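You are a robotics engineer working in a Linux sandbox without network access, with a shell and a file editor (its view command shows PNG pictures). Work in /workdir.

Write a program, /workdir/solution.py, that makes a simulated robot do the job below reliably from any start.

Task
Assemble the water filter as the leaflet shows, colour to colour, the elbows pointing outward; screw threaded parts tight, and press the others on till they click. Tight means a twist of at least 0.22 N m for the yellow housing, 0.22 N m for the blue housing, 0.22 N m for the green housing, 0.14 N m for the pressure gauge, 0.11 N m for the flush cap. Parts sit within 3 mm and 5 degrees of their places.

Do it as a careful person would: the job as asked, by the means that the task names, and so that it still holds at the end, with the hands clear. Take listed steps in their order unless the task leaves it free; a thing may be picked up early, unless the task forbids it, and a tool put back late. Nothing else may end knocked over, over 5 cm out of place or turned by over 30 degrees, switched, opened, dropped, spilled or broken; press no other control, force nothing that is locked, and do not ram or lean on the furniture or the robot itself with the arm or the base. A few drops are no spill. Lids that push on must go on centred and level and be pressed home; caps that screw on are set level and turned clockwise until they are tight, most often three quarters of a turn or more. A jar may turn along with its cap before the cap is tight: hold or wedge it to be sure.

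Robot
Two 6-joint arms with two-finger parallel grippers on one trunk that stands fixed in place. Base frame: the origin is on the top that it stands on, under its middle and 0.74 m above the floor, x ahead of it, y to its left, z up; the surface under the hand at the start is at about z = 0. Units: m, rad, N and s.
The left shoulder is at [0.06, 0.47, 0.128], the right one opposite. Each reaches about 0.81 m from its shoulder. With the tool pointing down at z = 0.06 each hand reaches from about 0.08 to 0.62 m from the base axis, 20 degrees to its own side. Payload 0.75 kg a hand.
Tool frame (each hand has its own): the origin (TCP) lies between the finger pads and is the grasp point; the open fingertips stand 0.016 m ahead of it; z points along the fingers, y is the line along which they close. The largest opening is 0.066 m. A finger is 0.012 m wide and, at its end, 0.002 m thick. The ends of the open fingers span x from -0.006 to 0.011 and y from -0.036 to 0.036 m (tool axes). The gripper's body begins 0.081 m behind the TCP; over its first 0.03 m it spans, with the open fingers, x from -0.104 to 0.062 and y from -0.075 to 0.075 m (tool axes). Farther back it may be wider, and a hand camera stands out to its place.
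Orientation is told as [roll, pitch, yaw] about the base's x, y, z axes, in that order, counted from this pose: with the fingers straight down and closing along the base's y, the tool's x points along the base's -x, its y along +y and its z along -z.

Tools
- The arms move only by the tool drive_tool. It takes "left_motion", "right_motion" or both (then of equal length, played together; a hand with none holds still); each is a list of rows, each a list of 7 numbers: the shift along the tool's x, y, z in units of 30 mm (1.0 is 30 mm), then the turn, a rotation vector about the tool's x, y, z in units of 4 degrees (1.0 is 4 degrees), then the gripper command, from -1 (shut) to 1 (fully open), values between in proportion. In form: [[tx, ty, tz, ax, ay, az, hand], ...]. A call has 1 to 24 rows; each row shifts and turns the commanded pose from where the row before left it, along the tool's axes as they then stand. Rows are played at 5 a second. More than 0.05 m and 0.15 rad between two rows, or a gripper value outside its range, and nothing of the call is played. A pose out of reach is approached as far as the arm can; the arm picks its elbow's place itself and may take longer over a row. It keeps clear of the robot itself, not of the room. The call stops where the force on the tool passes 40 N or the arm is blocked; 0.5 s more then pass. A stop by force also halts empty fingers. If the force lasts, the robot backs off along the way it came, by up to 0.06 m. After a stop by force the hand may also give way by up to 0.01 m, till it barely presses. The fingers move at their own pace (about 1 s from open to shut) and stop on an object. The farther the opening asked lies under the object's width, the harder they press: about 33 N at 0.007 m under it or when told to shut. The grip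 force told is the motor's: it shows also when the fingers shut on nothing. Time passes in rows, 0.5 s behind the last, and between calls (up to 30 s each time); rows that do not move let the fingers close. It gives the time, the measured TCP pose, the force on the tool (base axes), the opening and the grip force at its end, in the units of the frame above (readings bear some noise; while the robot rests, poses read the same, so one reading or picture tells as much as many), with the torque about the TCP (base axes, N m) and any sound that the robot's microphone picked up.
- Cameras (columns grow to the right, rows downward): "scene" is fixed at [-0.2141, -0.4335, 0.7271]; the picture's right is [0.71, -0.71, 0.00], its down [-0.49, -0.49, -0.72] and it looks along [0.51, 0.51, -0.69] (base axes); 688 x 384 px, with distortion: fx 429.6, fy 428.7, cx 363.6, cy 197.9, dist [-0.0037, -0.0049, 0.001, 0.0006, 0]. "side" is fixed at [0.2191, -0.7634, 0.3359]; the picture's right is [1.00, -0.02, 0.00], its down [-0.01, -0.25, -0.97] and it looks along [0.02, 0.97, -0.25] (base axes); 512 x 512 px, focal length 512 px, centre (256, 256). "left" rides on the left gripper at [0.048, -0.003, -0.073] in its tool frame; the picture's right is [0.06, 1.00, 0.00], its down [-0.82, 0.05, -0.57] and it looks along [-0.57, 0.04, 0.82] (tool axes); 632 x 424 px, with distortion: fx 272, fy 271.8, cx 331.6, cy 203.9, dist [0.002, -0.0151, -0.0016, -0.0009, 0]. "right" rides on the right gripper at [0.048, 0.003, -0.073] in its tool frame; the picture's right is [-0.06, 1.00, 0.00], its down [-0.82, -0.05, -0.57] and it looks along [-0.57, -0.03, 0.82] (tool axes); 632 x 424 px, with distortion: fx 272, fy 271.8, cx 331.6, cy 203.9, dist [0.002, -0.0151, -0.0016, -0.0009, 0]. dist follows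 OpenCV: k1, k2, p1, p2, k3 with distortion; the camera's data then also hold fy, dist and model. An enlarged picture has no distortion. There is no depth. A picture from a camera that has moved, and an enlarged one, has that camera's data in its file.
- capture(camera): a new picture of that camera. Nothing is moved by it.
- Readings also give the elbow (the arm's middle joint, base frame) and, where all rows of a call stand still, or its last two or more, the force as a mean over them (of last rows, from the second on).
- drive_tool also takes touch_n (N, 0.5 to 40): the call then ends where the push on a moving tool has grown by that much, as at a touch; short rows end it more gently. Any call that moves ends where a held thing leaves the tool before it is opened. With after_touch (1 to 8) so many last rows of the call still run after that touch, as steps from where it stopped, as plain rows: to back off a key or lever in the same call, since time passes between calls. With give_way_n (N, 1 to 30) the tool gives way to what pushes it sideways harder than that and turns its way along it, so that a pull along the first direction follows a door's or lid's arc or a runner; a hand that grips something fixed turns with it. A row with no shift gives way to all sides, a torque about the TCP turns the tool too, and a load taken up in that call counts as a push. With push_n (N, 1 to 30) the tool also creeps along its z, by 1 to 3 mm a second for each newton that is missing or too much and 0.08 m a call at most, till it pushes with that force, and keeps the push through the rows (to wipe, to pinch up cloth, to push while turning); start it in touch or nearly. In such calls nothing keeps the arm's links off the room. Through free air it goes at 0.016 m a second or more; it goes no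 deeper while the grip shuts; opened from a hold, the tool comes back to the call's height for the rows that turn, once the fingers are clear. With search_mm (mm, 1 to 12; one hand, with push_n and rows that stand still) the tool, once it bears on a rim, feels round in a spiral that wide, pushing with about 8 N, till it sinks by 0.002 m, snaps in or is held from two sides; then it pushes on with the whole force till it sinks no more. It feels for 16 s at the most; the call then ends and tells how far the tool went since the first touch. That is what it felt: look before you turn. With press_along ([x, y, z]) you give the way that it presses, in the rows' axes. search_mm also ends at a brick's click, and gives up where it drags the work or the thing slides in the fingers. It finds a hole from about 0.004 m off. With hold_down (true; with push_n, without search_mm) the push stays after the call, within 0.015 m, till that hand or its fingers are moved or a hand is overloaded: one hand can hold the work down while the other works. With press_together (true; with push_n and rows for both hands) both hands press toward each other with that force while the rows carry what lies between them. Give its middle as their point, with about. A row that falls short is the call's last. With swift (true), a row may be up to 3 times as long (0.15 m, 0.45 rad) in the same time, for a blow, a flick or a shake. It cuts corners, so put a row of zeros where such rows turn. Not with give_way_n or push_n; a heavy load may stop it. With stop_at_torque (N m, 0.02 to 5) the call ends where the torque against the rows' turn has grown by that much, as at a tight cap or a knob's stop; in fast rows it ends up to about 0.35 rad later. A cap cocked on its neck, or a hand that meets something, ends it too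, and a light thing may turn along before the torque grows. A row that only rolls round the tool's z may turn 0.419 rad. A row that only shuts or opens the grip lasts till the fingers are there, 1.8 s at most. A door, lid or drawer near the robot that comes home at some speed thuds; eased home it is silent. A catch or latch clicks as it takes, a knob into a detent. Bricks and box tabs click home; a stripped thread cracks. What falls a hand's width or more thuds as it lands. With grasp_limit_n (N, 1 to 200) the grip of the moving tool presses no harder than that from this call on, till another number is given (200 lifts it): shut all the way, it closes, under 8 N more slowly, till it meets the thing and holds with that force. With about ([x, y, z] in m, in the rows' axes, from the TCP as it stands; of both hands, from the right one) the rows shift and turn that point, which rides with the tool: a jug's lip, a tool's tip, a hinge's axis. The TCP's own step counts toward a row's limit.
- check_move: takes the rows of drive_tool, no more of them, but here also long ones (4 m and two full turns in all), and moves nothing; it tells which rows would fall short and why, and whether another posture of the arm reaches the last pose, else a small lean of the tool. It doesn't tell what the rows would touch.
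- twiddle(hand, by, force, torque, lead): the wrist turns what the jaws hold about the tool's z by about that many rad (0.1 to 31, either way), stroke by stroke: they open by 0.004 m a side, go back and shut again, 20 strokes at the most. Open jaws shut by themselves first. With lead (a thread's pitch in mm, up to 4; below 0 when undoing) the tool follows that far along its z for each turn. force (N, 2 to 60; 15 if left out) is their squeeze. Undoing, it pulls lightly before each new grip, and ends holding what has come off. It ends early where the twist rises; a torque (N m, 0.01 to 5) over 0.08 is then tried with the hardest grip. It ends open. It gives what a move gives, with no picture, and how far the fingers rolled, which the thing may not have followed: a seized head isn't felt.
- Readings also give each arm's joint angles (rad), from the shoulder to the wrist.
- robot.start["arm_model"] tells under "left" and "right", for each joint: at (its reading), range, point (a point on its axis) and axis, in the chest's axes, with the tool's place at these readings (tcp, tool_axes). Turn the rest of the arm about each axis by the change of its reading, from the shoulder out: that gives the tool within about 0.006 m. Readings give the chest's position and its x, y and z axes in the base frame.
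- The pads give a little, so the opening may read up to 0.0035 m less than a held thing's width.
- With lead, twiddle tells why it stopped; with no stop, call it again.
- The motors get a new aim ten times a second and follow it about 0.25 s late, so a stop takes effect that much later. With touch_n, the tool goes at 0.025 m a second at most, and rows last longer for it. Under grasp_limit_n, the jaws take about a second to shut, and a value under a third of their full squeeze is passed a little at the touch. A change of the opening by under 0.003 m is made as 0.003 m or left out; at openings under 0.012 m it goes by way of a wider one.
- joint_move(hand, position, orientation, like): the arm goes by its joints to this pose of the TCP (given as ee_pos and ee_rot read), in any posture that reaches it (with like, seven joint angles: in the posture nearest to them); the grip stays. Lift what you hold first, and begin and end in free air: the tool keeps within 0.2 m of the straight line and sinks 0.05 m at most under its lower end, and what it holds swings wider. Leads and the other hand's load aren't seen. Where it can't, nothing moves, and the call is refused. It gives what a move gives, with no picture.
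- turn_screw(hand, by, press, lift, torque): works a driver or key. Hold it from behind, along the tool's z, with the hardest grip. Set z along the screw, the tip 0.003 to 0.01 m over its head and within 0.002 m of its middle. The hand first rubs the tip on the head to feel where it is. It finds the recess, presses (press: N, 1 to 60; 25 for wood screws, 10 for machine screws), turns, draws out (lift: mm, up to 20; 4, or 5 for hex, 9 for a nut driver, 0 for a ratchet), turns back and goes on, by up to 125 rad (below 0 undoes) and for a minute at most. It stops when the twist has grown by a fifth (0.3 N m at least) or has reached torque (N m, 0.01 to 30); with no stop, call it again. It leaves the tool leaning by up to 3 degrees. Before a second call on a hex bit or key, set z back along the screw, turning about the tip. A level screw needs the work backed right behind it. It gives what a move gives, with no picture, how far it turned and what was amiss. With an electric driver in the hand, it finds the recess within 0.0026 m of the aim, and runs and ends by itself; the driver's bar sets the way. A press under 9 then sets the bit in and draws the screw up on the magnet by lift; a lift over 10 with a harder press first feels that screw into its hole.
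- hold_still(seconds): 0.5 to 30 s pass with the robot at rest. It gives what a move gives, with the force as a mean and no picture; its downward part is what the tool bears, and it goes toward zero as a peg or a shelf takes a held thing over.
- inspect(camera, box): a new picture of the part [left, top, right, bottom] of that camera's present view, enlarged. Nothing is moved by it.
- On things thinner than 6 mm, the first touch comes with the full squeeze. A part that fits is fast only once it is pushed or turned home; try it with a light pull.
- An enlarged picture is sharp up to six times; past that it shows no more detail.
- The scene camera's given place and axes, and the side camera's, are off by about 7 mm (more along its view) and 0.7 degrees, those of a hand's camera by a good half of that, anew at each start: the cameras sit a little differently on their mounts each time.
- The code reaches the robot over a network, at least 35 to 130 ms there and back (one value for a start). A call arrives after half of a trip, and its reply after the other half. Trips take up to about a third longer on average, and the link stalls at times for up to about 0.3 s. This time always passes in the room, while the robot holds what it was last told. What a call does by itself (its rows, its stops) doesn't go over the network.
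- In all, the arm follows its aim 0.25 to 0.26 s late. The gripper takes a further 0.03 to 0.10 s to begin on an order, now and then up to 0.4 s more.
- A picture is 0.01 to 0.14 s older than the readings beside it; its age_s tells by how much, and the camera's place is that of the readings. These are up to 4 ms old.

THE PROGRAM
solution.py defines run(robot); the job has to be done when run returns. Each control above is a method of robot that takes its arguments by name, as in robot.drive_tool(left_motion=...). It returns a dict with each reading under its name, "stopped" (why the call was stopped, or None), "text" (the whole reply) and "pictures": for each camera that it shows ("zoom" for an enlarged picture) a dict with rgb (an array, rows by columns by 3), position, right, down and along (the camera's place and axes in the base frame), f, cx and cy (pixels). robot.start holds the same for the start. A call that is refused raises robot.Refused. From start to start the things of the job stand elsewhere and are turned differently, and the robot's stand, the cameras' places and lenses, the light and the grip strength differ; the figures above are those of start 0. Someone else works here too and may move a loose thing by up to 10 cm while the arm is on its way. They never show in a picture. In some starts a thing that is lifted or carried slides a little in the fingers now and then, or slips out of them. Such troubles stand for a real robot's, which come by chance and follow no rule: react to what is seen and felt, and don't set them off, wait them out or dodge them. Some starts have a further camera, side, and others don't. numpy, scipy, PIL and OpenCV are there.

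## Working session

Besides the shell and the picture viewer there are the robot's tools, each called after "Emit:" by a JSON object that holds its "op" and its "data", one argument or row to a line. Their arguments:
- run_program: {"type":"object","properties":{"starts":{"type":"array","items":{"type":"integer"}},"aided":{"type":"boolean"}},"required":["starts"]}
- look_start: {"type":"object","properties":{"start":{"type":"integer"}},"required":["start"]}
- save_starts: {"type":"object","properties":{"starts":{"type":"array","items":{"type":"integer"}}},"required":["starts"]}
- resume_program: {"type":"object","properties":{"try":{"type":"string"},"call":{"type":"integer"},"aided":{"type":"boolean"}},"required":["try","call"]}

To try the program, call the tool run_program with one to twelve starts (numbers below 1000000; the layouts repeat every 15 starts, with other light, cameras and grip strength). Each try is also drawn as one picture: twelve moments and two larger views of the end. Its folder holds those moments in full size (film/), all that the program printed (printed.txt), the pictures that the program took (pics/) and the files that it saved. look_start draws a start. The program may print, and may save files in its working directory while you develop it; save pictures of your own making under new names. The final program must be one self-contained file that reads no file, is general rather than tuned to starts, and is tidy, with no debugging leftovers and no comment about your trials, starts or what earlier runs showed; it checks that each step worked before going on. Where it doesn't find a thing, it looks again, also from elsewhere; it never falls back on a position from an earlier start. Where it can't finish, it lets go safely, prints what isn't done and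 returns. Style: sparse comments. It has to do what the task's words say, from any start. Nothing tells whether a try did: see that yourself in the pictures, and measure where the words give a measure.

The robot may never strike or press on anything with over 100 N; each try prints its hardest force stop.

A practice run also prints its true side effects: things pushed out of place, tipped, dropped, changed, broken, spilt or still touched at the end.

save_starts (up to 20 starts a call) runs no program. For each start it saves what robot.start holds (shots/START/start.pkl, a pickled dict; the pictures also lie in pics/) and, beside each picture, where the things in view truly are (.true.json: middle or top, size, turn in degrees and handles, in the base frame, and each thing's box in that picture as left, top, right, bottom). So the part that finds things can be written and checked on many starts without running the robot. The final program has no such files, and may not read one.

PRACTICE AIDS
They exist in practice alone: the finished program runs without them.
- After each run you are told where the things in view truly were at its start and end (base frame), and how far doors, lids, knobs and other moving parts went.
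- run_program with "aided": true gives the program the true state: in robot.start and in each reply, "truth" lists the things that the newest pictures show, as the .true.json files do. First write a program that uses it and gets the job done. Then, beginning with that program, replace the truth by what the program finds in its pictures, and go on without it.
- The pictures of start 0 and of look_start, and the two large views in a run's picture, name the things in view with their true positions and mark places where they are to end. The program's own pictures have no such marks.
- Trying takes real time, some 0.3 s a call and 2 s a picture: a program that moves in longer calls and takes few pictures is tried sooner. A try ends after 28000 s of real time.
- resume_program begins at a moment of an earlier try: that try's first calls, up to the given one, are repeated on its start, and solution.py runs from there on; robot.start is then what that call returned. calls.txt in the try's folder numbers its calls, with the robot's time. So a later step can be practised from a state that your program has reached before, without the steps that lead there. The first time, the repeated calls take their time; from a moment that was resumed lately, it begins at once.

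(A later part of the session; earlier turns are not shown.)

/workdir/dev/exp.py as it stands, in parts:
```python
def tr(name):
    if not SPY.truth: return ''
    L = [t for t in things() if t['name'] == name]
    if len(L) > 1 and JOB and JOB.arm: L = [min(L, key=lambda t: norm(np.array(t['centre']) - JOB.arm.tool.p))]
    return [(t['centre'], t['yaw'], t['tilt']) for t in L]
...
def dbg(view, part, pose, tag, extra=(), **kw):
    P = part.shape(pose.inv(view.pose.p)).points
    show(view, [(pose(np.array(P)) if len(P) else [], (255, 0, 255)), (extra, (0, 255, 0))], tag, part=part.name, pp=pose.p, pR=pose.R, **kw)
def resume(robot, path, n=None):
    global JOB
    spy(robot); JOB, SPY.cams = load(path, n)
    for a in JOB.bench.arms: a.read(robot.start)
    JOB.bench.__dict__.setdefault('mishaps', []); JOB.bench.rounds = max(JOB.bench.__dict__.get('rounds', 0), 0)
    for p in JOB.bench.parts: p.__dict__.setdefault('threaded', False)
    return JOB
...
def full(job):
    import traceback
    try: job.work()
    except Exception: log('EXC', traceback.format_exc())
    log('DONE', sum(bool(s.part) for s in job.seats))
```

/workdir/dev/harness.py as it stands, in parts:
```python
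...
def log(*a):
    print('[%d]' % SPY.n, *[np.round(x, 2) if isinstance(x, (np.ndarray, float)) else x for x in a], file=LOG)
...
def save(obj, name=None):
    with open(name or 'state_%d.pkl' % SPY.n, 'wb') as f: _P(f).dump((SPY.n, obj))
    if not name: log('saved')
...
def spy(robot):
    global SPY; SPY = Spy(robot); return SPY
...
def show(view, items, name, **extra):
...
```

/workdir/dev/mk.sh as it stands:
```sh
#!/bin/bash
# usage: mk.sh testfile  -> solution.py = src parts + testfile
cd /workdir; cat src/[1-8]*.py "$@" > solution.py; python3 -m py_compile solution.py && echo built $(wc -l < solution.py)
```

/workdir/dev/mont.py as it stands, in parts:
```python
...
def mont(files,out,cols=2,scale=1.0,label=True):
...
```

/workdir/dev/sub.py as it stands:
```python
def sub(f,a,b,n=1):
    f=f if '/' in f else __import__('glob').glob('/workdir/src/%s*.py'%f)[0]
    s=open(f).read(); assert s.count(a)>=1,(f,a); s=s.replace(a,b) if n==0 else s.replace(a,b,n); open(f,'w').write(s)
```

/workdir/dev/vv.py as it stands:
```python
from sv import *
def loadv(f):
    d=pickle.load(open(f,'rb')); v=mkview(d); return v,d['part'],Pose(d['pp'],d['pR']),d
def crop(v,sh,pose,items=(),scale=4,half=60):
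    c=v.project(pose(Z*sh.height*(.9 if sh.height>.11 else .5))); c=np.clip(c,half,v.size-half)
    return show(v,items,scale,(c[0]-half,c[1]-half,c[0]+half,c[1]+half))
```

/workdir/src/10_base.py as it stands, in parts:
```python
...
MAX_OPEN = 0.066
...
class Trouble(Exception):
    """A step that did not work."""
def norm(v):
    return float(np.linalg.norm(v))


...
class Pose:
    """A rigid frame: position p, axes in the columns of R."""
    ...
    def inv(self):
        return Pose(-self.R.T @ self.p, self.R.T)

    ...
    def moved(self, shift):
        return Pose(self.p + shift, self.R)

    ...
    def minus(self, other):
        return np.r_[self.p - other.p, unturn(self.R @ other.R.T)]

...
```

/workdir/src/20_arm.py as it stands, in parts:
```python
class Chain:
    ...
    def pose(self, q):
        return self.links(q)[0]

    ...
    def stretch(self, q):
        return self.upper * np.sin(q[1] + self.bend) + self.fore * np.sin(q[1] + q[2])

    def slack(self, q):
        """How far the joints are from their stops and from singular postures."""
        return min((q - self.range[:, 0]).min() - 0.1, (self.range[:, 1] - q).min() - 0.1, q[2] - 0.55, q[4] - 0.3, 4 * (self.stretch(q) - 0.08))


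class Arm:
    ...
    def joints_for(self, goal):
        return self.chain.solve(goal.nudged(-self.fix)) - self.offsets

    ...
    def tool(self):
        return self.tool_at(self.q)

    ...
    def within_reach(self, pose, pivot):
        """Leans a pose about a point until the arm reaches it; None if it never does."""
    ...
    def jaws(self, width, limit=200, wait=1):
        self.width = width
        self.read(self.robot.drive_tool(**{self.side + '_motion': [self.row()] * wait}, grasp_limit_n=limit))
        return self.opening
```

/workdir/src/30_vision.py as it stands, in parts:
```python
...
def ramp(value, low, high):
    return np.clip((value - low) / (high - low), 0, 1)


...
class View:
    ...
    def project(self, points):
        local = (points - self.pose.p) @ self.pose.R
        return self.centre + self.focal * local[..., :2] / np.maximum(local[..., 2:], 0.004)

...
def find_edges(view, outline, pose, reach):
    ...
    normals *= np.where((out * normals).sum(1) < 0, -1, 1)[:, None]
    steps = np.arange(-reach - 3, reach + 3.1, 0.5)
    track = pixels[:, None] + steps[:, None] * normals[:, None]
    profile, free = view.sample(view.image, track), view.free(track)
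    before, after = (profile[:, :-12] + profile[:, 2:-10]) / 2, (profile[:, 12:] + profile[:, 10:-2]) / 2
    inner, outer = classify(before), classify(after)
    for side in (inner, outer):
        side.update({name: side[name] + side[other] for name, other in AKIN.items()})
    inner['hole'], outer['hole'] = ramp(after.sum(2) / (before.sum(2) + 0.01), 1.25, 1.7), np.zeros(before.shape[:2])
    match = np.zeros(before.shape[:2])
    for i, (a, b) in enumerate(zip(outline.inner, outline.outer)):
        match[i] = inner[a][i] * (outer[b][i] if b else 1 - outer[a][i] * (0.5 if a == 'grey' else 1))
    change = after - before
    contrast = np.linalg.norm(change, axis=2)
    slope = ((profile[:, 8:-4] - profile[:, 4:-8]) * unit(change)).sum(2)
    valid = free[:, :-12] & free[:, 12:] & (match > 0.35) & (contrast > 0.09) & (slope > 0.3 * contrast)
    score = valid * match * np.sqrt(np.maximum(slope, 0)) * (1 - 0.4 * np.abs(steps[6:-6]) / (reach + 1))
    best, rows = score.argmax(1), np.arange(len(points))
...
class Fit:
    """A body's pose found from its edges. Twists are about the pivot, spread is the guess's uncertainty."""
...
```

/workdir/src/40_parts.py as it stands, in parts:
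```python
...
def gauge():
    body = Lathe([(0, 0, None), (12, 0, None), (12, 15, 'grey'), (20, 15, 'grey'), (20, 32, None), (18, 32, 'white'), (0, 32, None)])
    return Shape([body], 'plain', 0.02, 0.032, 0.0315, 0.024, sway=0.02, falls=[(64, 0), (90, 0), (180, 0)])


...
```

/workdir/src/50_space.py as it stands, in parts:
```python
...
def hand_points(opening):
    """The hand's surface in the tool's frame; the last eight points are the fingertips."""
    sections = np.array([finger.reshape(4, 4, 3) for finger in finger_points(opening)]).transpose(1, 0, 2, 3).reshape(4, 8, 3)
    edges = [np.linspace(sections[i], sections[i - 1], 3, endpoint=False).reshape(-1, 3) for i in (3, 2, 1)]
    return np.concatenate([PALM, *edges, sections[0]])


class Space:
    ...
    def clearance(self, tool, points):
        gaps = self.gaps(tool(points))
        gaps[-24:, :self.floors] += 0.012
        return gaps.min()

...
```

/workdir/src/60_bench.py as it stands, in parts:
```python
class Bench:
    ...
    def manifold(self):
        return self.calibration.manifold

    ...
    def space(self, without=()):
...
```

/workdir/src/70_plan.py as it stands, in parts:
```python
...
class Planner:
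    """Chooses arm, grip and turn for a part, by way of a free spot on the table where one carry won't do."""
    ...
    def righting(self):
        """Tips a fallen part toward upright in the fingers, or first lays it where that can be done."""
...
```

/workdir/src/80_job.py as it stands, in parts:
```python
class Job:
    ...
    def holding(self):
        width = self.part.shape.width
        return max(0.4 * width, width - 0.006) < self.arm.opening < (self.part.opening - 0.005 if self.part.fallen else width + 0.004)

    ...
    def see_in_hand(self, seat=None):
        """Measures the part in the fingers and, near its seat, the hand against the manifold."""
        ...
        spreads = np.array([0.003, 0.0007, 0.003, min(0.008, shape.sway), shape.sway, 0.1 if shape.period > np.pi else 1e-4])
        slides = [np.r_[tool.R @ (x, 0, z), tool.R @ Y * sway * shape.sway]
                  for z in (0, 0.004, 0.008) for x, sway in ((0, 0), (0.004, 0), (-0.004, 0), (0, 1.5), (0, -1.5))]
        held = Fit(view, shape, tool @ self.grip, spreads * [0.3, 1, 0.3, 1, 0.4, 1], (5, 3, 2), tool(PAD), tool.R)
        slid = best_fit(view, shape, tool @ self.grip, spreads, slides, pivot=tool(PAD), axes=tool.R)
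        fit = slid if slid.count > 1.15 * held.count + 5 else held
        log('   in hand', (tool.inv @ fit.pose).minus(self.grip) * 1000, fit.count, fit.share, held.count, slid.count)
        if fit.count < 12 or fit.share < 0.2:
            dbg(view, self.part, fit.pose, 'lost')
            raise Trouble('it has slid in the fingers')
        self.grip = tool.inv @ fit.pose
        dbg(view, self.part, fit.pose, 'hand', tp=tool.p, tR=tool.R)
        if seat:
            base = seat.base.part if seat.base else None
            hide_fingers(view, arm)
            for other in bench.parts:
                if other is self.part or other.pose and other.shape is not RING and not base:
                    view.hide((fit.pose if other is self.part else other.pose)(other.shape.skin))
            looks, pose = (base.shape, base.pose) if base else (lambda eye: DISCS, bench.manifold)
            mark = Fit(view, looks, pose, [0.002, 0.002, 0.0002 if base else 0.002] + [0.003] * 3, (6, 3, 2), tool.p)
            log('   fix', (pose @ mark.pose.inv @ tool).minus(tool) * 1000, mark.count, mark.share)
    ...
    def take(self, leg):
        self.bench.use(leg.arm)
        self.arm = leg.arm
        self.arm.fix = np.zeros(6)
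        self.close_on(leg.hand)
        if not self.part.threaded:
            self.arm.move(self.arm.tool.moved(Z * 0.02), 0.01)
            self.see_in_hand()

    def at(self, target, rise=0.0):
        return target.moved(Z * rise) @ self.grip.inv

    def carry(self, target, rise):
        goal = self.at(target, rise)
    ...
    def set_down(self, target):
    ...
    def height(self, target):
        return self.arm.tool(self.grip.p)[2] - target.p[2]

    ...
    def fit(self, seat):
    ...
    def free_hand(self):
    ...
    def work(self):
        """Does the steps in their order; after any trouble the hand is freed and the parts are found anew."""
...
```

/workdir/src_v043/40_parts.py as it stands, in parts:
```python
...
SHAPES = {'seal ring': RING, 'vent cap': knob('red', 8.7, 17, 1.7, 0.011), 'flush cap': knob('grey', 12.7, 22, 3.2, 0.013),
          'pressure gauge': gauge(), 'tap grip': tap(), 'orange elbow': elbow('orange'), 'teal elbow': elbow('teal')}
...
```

```bash
cd /workdir/dev && python3 - <<'E'
from sub import sub
sub('50',"""            first, last = [arm.within_reach(p.moved(Z * max(0, level - p.p[2])), p.p * [1, 1, 0] + Z * max(level, p.p[2])) for p in (start, goal)]
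""","""            first, last = [arm.within_reach(Pose((*p.p[:2], level), p.R), np.r_[p.p[:2], level]) if level > p.p[2] else p for p in (start, goal)]
""")
sub('50',"for q in way) < -0.09:","for q in way) < min(-0.09, arm.chain.slack(arm.q) - 0.03):")
sub('60',"if pose and self.space().clearance(pose, hand_points(MAX_OPEN)) > 0.025:","if pose and arm.chain.stretch(arm.joints_for(pose)) > 0.11 and self.space().clearance(pose, hand_points(MAX_OPEN)) > 0.025:")
sub('80',"""            drift += steer * (goal(point) - arm.tool(point)) * [1, 1, 0]
""","""            miss = goal(point) - arm.tool(point)
            if 'snap' not in arm.heard and (norm(miss[:2]) > 0.007 or miss[2] > 0.008):
                raise Trouble('it slides off its pin')
            drift += steer * miss * [1, 1, 0]
""")
sub('80',"if self.height(target) < min(first - 0.002, seat.entry - 0.004):","if self.height(target) < min(first - 0.002, seat.entry - 0.004) and norm((arm.tool(self.grip.p) - aim.p)[:2]) < 0.0035:")
sub('60',"fits and (fits[0].pose(shape.middle) * 1000, np.degrees(fits[0].pose.tilt)), tr(part.name))","fits and fits[0].pose(shape.middle) * 1000, fits and np.degrees(fits[0].pose.tilt), tr(part.name))")
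E
cd .. && cat > dev/e8.py <<'E'
def run(robot):
    job = resume(robot, '048_start16/state_499.pkl'); b = job.bench
    for part in [p for p in b.parts if p.fallen]:
        log('STEP', part.name); job.part = part
        try:
            for _ in range(5):
                if not part.fallen: break
                leg = Planner(b, part).righting(); job.take(leg); job.set_down(leg.target); log('PUT', part.pose.p * 1000, np.degrees(part.pose.tilt), tr(part.name))
        except Trouble as t:
            log('TROUBLE', t, tr(part.name))
            try: job.free_hand()
            except Trouble as t: log('TROUBLE', t); job.arm.jaws(.066)
        job.part = job.grip = None; save((job, None))
E
dev/mk.sh dev/harness.py dev/exp.py dev/e8.py
```

```text
built 1808
```

Emit:
{"op": "resume_program", "data": {
  "try": "048_start16",
  "call": 499,
  "aided": true
}}

```text
start 16: the program ran to its end; ended at 1182 s after 514 calls; force stops 0; side effects: none; picture: runs/049_start16/film.png
truly, at the start (base frame, m): seal ring middle [0.421, 0.106, 0.029], turned -91.0 degrees; seal ring middle [0.42, 0.018, 0.029], turned -91.0 degrees; seal ring middle [0.418, -0.07, 0.029], turned -91.0 degrees; yellow cartridge middle [0.438, 0.328, 0.05], turned -97.0 degrees; yellow housing middle [0.426, -0.273, 0.063], turned -107.0 degrees; vent cap middle [0.155, -0.08, 0.009], turned -75.0 degrees; blue cartridge middle [0.344, 0.391, 0.05], turned -95.0 degrees; blue housing middle [0.437, -0.164, 0.063], turned -84.0 degrees; vent cap middle [0.148, -0.19, 0.009], turned -118.0 degrees; green cartridge middle [0.448, 0.265, 0.05], turned -92.0 degrees; green housing middle [0.318, -0.204, 0.063], turned -99.0 degrees; vent cap middle [0.189, -0.236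, 0.009], turned -116.0 degrees; orange elbow middle [0.354, 0.271, 0.019], turned 154.0 degrees; teal elbow middle [0.318, 0.33, 0.019], turned -18.0 degrees; tap grip middle [0.153, 0.207, 0.015], turned -31.0 degrees; pressure gauge middle [0.202, 0.346, 0.016], turned -88.0 degrees
truly, at the end (base frame, m): seal ring middle [0.421, 0.106, 0.029], turned -91.0 degrees; seal ring middle [0.42, 0.018, 0.029], turned -91.0 degrees; seal ring middle [0.418, -0.07, 0.029], turned -91.0 degrees; yellow cartridge middle [0.438, 0.328, 0.05], turned -97.0 degrees; yellow housing middle [0.098, -0.26, 0.063], turned -56.0 degrees; vent cap middle [0.155, -0.08, 0.009], turned -75.0 degrees; blue cartridge middle [0.103, 0.198, 0.05], turned 135.0 degrees; blue housing middle [0.437, -0.164, 0.063], turned -84.0 degrees; vent cap middle [0.22, 0.361, 0.009], turned 26.0 degrees; green cartridge middle [0.448, 0.265, 0.05], turned -92.0 degrees; green housing middle [0.318, -0.204, 0.063], turned -99.0 degrees; vent cap middle [0.399, -0.361, 0.009], turned 54.0 degrees; orange elbow middle [0.354, 0.271, 0.019], turned 154.0 degrees; teal elbow middle [0.327, 0.357, 0.019], turned -41.0 degrees; tap grip middle [0.121, 0.002, 0.015], turned -12.0 degrees; pressure gauge middle [0.142, 0.3, 0.018], turned 147.0 degrees
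```

```bash
cd /workdir; grep -vE 'lower|saved' $(ls -d runs/* | tail -1)/log.txt | sed -E 's/ +/ /g' | cut -c1-150
```

```text
[499] STEP blue cartridge
[524] tipping 1.04
[524] righting 1.04 left [100. 200. 0.] 0.0
[526] see [-0.39 -0.16 0.92 0. 0. -1.04] 157 0.73
[529] see [ 0.31 -0.32 -0.4 -0. -0. -0.14] 155 0.59
[530] shut 29.7 [ 1.37 0. 0.24 -0. 6.79 0. ]
[532] in hand [ 0.06 -0.32 0.31 7.67 1.39 0. ] 158 0.6 158 164
[536] in hand [ 0.51 0.05 -0.04 -2.37 4.78 -0. ] 100 0.38 100 101
[540] PUT [101.66 198.99 0. ] 0.0 [([0.103, 0.198, 0.05], 135.0, 0)]
[540] STEP yellow housing
[545] tipping 0.96
[545] righting 0.96 right [ 100. -260. 0.] 0.0
[548] see [-1.88 1.71 0.03 -0. 0. 20.22] 88 0.76
[550] see [-0.43 -1.11 1.72 0. -0. -5.01] 70 0.53
[553] shut 52.6 [-1.27 0. -0.83 0. 1.72 -0. ]
[555] in hand [-0.46 0.45 1.31 0.12 0.2 0. ] 86 0.65 70 86
[558] in hand [ 0.06 -0.02 -0.03 -0.18 0.09 -0. ] 98 0.74 98 99
[562] PUT [ 99.22 -259.81 0. ] 0.0 [([0.098, -0.26, 0.063], -56.0, 0)]
[562] STEP vent cap
[578] tipping 2.36
[578] righting 2.36 right [ 400. -360. 0.] 0.0
[580] see [ 1.03 0.3 -0.47 -0. -0. 8.72] 62 0.94
[582] see [ -0.77 0.28 -0.31 0. 0. -13.7 ] 50 0.76
[583] shut 16.6 [-0.98 0. -1.64 0. -1.46 0. ]
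[585] in hand [0.21 0.37 0.25 0.83 0.79 0. ] 36 0.55 36 44
[589] in hand [-0.08 0.07 0.15 0.53 -2.17 0. ] 35 0.53 35 38
[593] PUT [ 401.15 -360.19 0. ] 0.0 [([0.399, -0.361, 0.009], 54.0, 0)]
[593] STEP vent cap
[638] tipping 2.44
[638] righting 2.44 left [267.36 295.75 8.65] 90.0
[644] see [ 2.47 -2.55 -1.34 -0. -0. -43.78] 79 0.81
[647] see [ 0.11 -0.2 -0.31 -0. -0. 35.14] 77 0.79
[649] see [ 0.24 -0.21 0.95 -0. 0. 3.38] 48 0.5
[652] shut 16.6 [ 1.29 0. 1.27 -0. 3.16 0. ]
[654] in hand [ 0.2 -0.14 -0.17 1.48 0.76 -0. ] 57 0.59 57 55
[658] in hand [ 0.1 0.01 -0.14 -0.05 1.12 -0. ] 43 0.45 43 51
[662] PUT [269.03 294.87 8.65] 90.0 [([0.264, 0.296, 0.009], 59.0, 90)]
[662] tipping inf
[738] righting 5.85 left [517.8 351.79 8.65] 90.0
[741] see [ 1.41 -3.23 -0.81 -0. -0. -6.33] 67 0.99
[744] see [ 0.44 -0.39 -0.44 -0. -0. -18.92] 65 0.97
[745] shut 16.6 [-0.38 0. -1.29 -0. -5.79 0. ]
[747] in hand [-0.15 -0.33 0.09 -0.05 -1.29 -0. ] 47 0.7 47 48
[751] in hand [-0.06 0.04 0.07 0.01 -0.86 -0. ] 53 0.79 53 56
[755] PUT [518.15 351.99 8.65] 90.0 [([0.521, 0.359, 0.009], -16.0, 90)]
[766] tipping 2.02
[766] righting 2.02 left [220. 360. 0.] 0.0
[768] see [ -0.09 0.55 -0.02 0. -0. -13.8 ] 65 0.9
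[771] see [ 0.35 0.86 -0.1 0. -0. 2.43] 63 0.88
[772] shut 16.8 [ 0.3 0. 0.76 0. 2.46 -0. ]
[774] in hand [ 0.01 -0.37 0.06 1.07 3.69 0. ] 47 0.65 47 55
[777] in hand [ 0.05 -0.02 -0.02 1.22 3.95 0. ] 59 0.82 59 67
[781] PUT [219.38 361.29 0. ] 0.0 [([0.22, 0.361, 0.009], 26.0, 0)]
[781] STEP flush cap
[803] tipping 1.77
[803] righting 1.77 left [520. 360. 0.] 0.0
[806] see [ -2.8 0.25 0.13 0. -0. -32.7 ] 71 0.74
[808] see [ 0.48 1.04 1.19 0. -0. -56.95] 81 0.84
[809] shut 24.8 [-0.94 0. -1.16 0. 5.95 -0. ]
[811] in hand [ 0.35 -0.6 0.1 -0.36 0.17 -0. ] 26 0.62 26 28
[815] in hand [ 0.07 -0.07 -0.01 -0.19 0.19 -0. ] 37 0.86 37 38
[819] PUT [518.72 359.35 0. ] 0.0 []
[819] STEP pressure gauge
[851] tipping 0.45
[851] righting 0.45 left [280. 320. 0.] 0.0
[854] see [ 0.14 0.21 0.58 -0. -0. 4.28] 74 0.47
[856] see [-0.08 -0.23 0.01 0. 0. 0.8 ] 40 0.26
[859] shut 38.7 [ 0.69 0. -0.76 -0. -3.29 -0. ]
[861] in hand [-1.19 -0.07 -0.46 -0.17 1.07 0. ] 14 0.14 14 15
[861] TROUBLE it has slid in the fingers [([0.312, 0.497, 0.039], -110.0, 65)]
[871] in hand [-0.6 -0.05 0.29 -0.26 -1.93 0. ] 19 0.19 19 25
[875] STEP tap grip
[875] tipping inf
[935] righting 4.35 left [109.02 12.38 10.07] 63.0
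[937] see [ 0.07 0.2 0.28 0. -0. 0.73] 114 0.72
[939] see [-0.75 0.39 0.63 -0. -0. 0.11] 92 0.64
[942] shut 10.8 [-0.29 0. 0.4 -0. 3.69 -0. ]
[944] in hand [ 0.06 -0.3 -0.17 0.2 0.8 0. ] 16 0.76 16 16
[947] in hand [-0.23 0.01 0.71 0.68 -3.18 0. ] 20 1.0 20 20
[951] PUT [108.59 12.21 10.07] 63.0 [([0.118, 0.02, 0.017], -56.0, 63)]
[965] tipping 0.16
[965] righting 0.16 right [120. 0. 0.] 0.0
[970] see [-1.02 0.38 -0.41 -0. 0. -1.5 ] 120 0.76
[973] see [ 0.54 -0.39 0.64 -0. 0. 2.14] 112 0.72
[974] shut 10.8 [ 1.53 0. -0.04 0. -2.46 0. ]
[976] in hand [-0.22 0.36 0.45 0.43 8.08 -0. ] 63 0.75 63 62
[978] in hand [ 0.01 0. 0.05 -3.45 6.11 0. ] 62 0.75 62 61
[982] PUT [121.54 2.44 0. ] 0.0 [([0.121, 0.002, 0.015], -12.0, 0)]
[982] STEP teal elbow
[995] tipping 1.81
[995] righting 1.81 left [320. 360. 0.] 0.0
[1001] see [ 0.56 -0.33 0.18 -0. -0. -7.93] 135 0.88
[1003] see [-0.48 -0.13 0.39 -0. -0. -8.12] 111 0.72
[1004] shut 34.9 [-0.18 0. -0.56 -0. -9.06 4.5 ]
[1006] in hand [ 0.57 0.02 0.31 1.78 7.67 28.08] 105 0.68 105 107
[1009] in hand [ -0.05 -0.35 -0.08 0.7 -11.2 -7.2 ] 89 0.58 89 92
[1013] PUT [321.49 360.58 0. ] 0.0 [([0.327, 0.357, 0.019], -41.0, 0)]
```

```bash
cd /workdir/dev && ls -d ../runs/* | tail -2 && python3 - <<'E'
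from vv import *
out=[]
for f in sorted(glob.glob('../runs/049_start16/v08[5-7]*.pkl')):
    v,n,p,d=loadv(f); sh=SHAPES[n]; P=p(np.array(sh(p.inv(v.pose.p)).points)); c=np.clip(v.project(p(sh.middle)),100,v.size-100)
    out.append(show(v,[(P,(255,0,255))],2,(c[0]-100,c[1]-100,c[0]+100,c[1]+100))[:398,:398]); print(f)
mont(out,'/workdir/pics/m.png',4)
E
```

```text
../runs/048_start16
../runs/049_start16
../runs/049_start16/v0854_see.pkl
../runs/049_start16/v0856_see.pkl
../runs/049_start16/v0861_lost.pkl
../runs/049_start16/v0871_lost.pkl
```

View /workdir/pics/m.png

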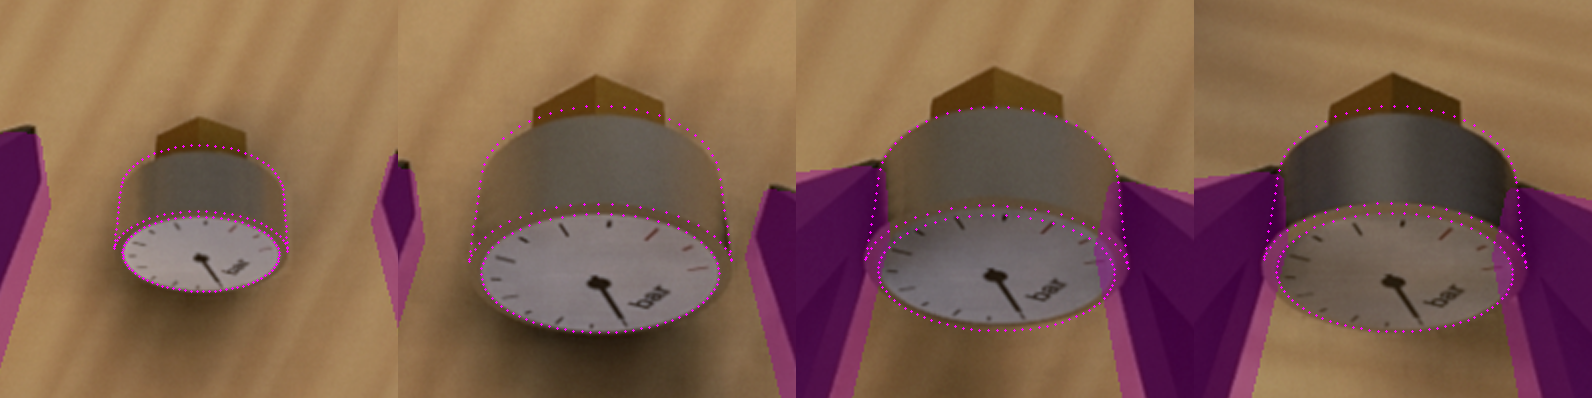

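```bash
cd /workdir/dev && python3 - <<'E'
from sub import sub
sub('30',"""    inner['hole'], outer['hole'] = ramp(after.sum(2) / (before.sum(2) + 0.01), 1.25, 1.7), np.zeros(before.shape[:2])
""","""    gain = after.sum(2) / (before.sum(2) + 0.01)
    inner['hole'], outer['hole'] = ramp(gain, 1.25, 1.7), 0 * gain
    inner['dial'], outer['dial'] = inner['plain'], ramp(gain, 0.85, 1)
""")
sub('40',"(12, 15, 'grey'), (20, 15, 'grey'), (20, 32, None), (18, 32, 'white')","(12, 16.3, 'grey'), (20, 16.3, 'grey'), (20, 32, None), (18, 32, 'dial')")
sub('80',"""the hand against the manifold.\"\"\"""","""the hand against the manifold; False if it is not made out.\"\"\"""")
sub('80',"""            dbg(view, self.part, fit.pose, 'lost')
            raise Trouble('it has slid in the fingers')
""","""            dbg(view, self.part, fit.pose, 'lost')
            if seat:
                raise Trouble('it has slid in the fingers')
            return
""")
sub('80',"; False if it is not made out.",".")
sub('80',"""        try:
            self.see_in_hand()
        except Trouble:
            if not self.holding():
                raise
""","""        self.see_in_hand()
""")
E
cat > c6.py <<'E'
from vv import *
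sh=SHAPES['pressure gauge']
for f in sorted(glob.glob('../runs/049_start16/v08[5-7]*.pkl')+glob.glob('../runs/043_start1[5-7]/v0[78]*.pkl')):
    v,n,p,d=loadv(f)
    if n!='pressure gauge': continue
    a=Fit(v,sh,p,[.003,.003,.0015,.01,.01,.1],(6,3,2),p(sh.middle)); print(f[8:-4],a.count,round(a.share,2),(a.pose.minus(p)*1000)[:3].round(1))
E
python3 c6.py; cat f4.py
```

```text
043_start15/v0778_see 78 0.52 [ 0.   0.2 -0.2]
043_start15/v0780_see 76 0.51 [ 0.   0.2 -0.1]
043_start15/v0783_hand 50 0.52 [-0.1 -0.  -0. ]
043_start15/v0787_hand 0 0.0 [ 0. -0.  0.]
043_start15/v0789_hand 0 0.0 [ 0. -0.  0.]
043_start15/v0877_seated 113 0.76 [ 0.2  0.1 -0.2]
043_start16/v0724_see 80 0.54 [ 0.1 -0.2 -0.3]
043_start16/v0727_see 76 0.51 [ 0.1 -0.3 -0.2]
043_start16/v0730_hand 51 0.52 [-0. -0. -0.]
043_start16/v0733_hand 0 0.0 [ 0. -0.  0.]
043_start16/v0735_hand 0 0.0 [ 0. -0.  0.]
043_start16/v0858_seated 88 0.6 [ 0.1  0.  -0.3]
043_start17/v0821_see 79 0.53 [ 0.1 -0.3 -0.3]
043_start17/v0823_see 76 0.51 [ 0.1 -0.3 -0.2]
043_start17/v0828_hand 52 0.53 [ 0. -0. -0.]
043_start17/v0831_hand 0 0.0 [-0. -0. -0.]
043_start17/v0833_hand 0 0.0 [-0. -0. -0.]
049_start16/v0854_see 93 0.6 [ 0.  -0.  -0.6]
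049_start16/v0856_see 93 0.62 [0. 0. 0.]
049_start16/v0861_lost 69 0.71 [ 0.8 -0.9 -0. ]
049_start16/v0871_lost 73 0.75 [-0.1 -0.2 -0. ]
from vv import *
t0=time.time()
D=pickle.load(open('../runs/044_start16/sv.pkl','rb')); S=Survey([mkview(d) for d in D['views']]); G=S.GRID
M=Pose(D['mp'],D['mR']); ok=~over(solid(M,(-.098,-.152,0),(.046,.152,0)),G,.006)&(G[...,0]<.5)
names=['vent cap','vent cap','yellow housing','flush cap','pressure gauge','tap grip','blue cartridge','teal elbow']
for k,n in enumerate(names):
    sh=SHAPES[n]; F=[]
    for i,r in enumerate(sh.rests):
        lv=r(sh.middle)[2] if i else sh.level
        for s,p in S.matches(sh.colour,lv,lambda P:sh.contains(r.inv(P+Z*lv)),max(sh.span,sh.height/2),np.arange(0,2*np.pi if r.tilt%np.pi>.1 else sh.period or .1,np.pi/12),ok,3): F.append((s,i,p))
    F.sort(key=lambda f:-f[0]); print(n,[(round(s,2),i,np.round(p.p[:2]*1000).tolist()) for s,i,p in F[:7]],round(time.time()-t0,1))
    D2=pickle.load(open(f'../runs/044_start16/near{k}.pkl','rb')); V=[mkview(d) for d in D2['views']]
    c=V[0].on_level(V[0].centre+V[0].focal*[0,-.3],.01); s,i,p=min(F[:9],key=lambda f:round(norm((f[2].p-c)[:2])/.03)); R=[]
    for i,r in enumerate(sh.rests):
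        for yaw in np.arange(0,2*np.pi if r.tilt%np.pi>.1 else sh.period or .1,np.pi/6):
            g=p@Pose(R=turn(Z*yaw))@r
            fits=[Fit(v,sh,g,[.005,.005,.001,1e-4,1e-4,.25],(10,5,2),g(sh.middle)) for v in V]
            R.append((np.mean([f.share for f in fits]),i,round(np.degrees(yaw)),[f.count for f in fits]))
    R.sort(key=lambda r:-r[0]); print('    ',[(round(float(r[0]),2),*r[1:3]) for r in R[:8]],R[0][3],round(time.time()-t0,1))
```

```bash
cd /workdir && cat >> src/80_job.py <<'E'

    def finish(self):
        """Lets go, takes both hands clear and tells what is not done."""
        for step, *arguments in ((self.free_hand,), *((self.bench.park, arm) for arm in self.bench.arms)):
            try:
                step(*arguments)
            except (Trouble, self.bench.robot.Refused) as trouble:
                print(f'clearing the hands: {trouble}')
        left = [seat.label for seat in self.seats if not seat.part]
        print('Not done: ' + ', '.join(left) if left else 'The filter is assembled.')
E
cat > src/90_run.py <<'E'


def run(robot):
    job = Job(robot)
    try:
        job.work()
    finally:
        job.finish()
E
cat > dev/e1.py <<'E'
def run(robot):
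    global JOB
    JOB = Job(spy(robot)); full(JOB); JOB.finish()
E
cat > dev/rep.sh <<'E'
#!/bin/bash
# short report of the runs whose folders start with $1
cd /workdir; for d in runs/$1*; do echo "== $d $(tail -1 $d/calls.txt)"; grep -E "TROUBLE|MOVED [^s]|EXC|DONE|thud|left the tool|Error|out of reach|crack${2:+|$2}" $d/log.txt | sed -E 's/ +/ /g' | cut -c1-${3:-170} | head -${4:-14}; done
E
chmod +x dev/rep.sh; dev/mk.sh dev/harness.py dev/exp.py dev/e1.py; rm -rf src_v050; cp -r src src_v050; df -h /workdir | tail -1; du -sh runs
```

```text
built 1808
/dev/vda        252G  4.7G   77G   6% /
3.3G	runs
```

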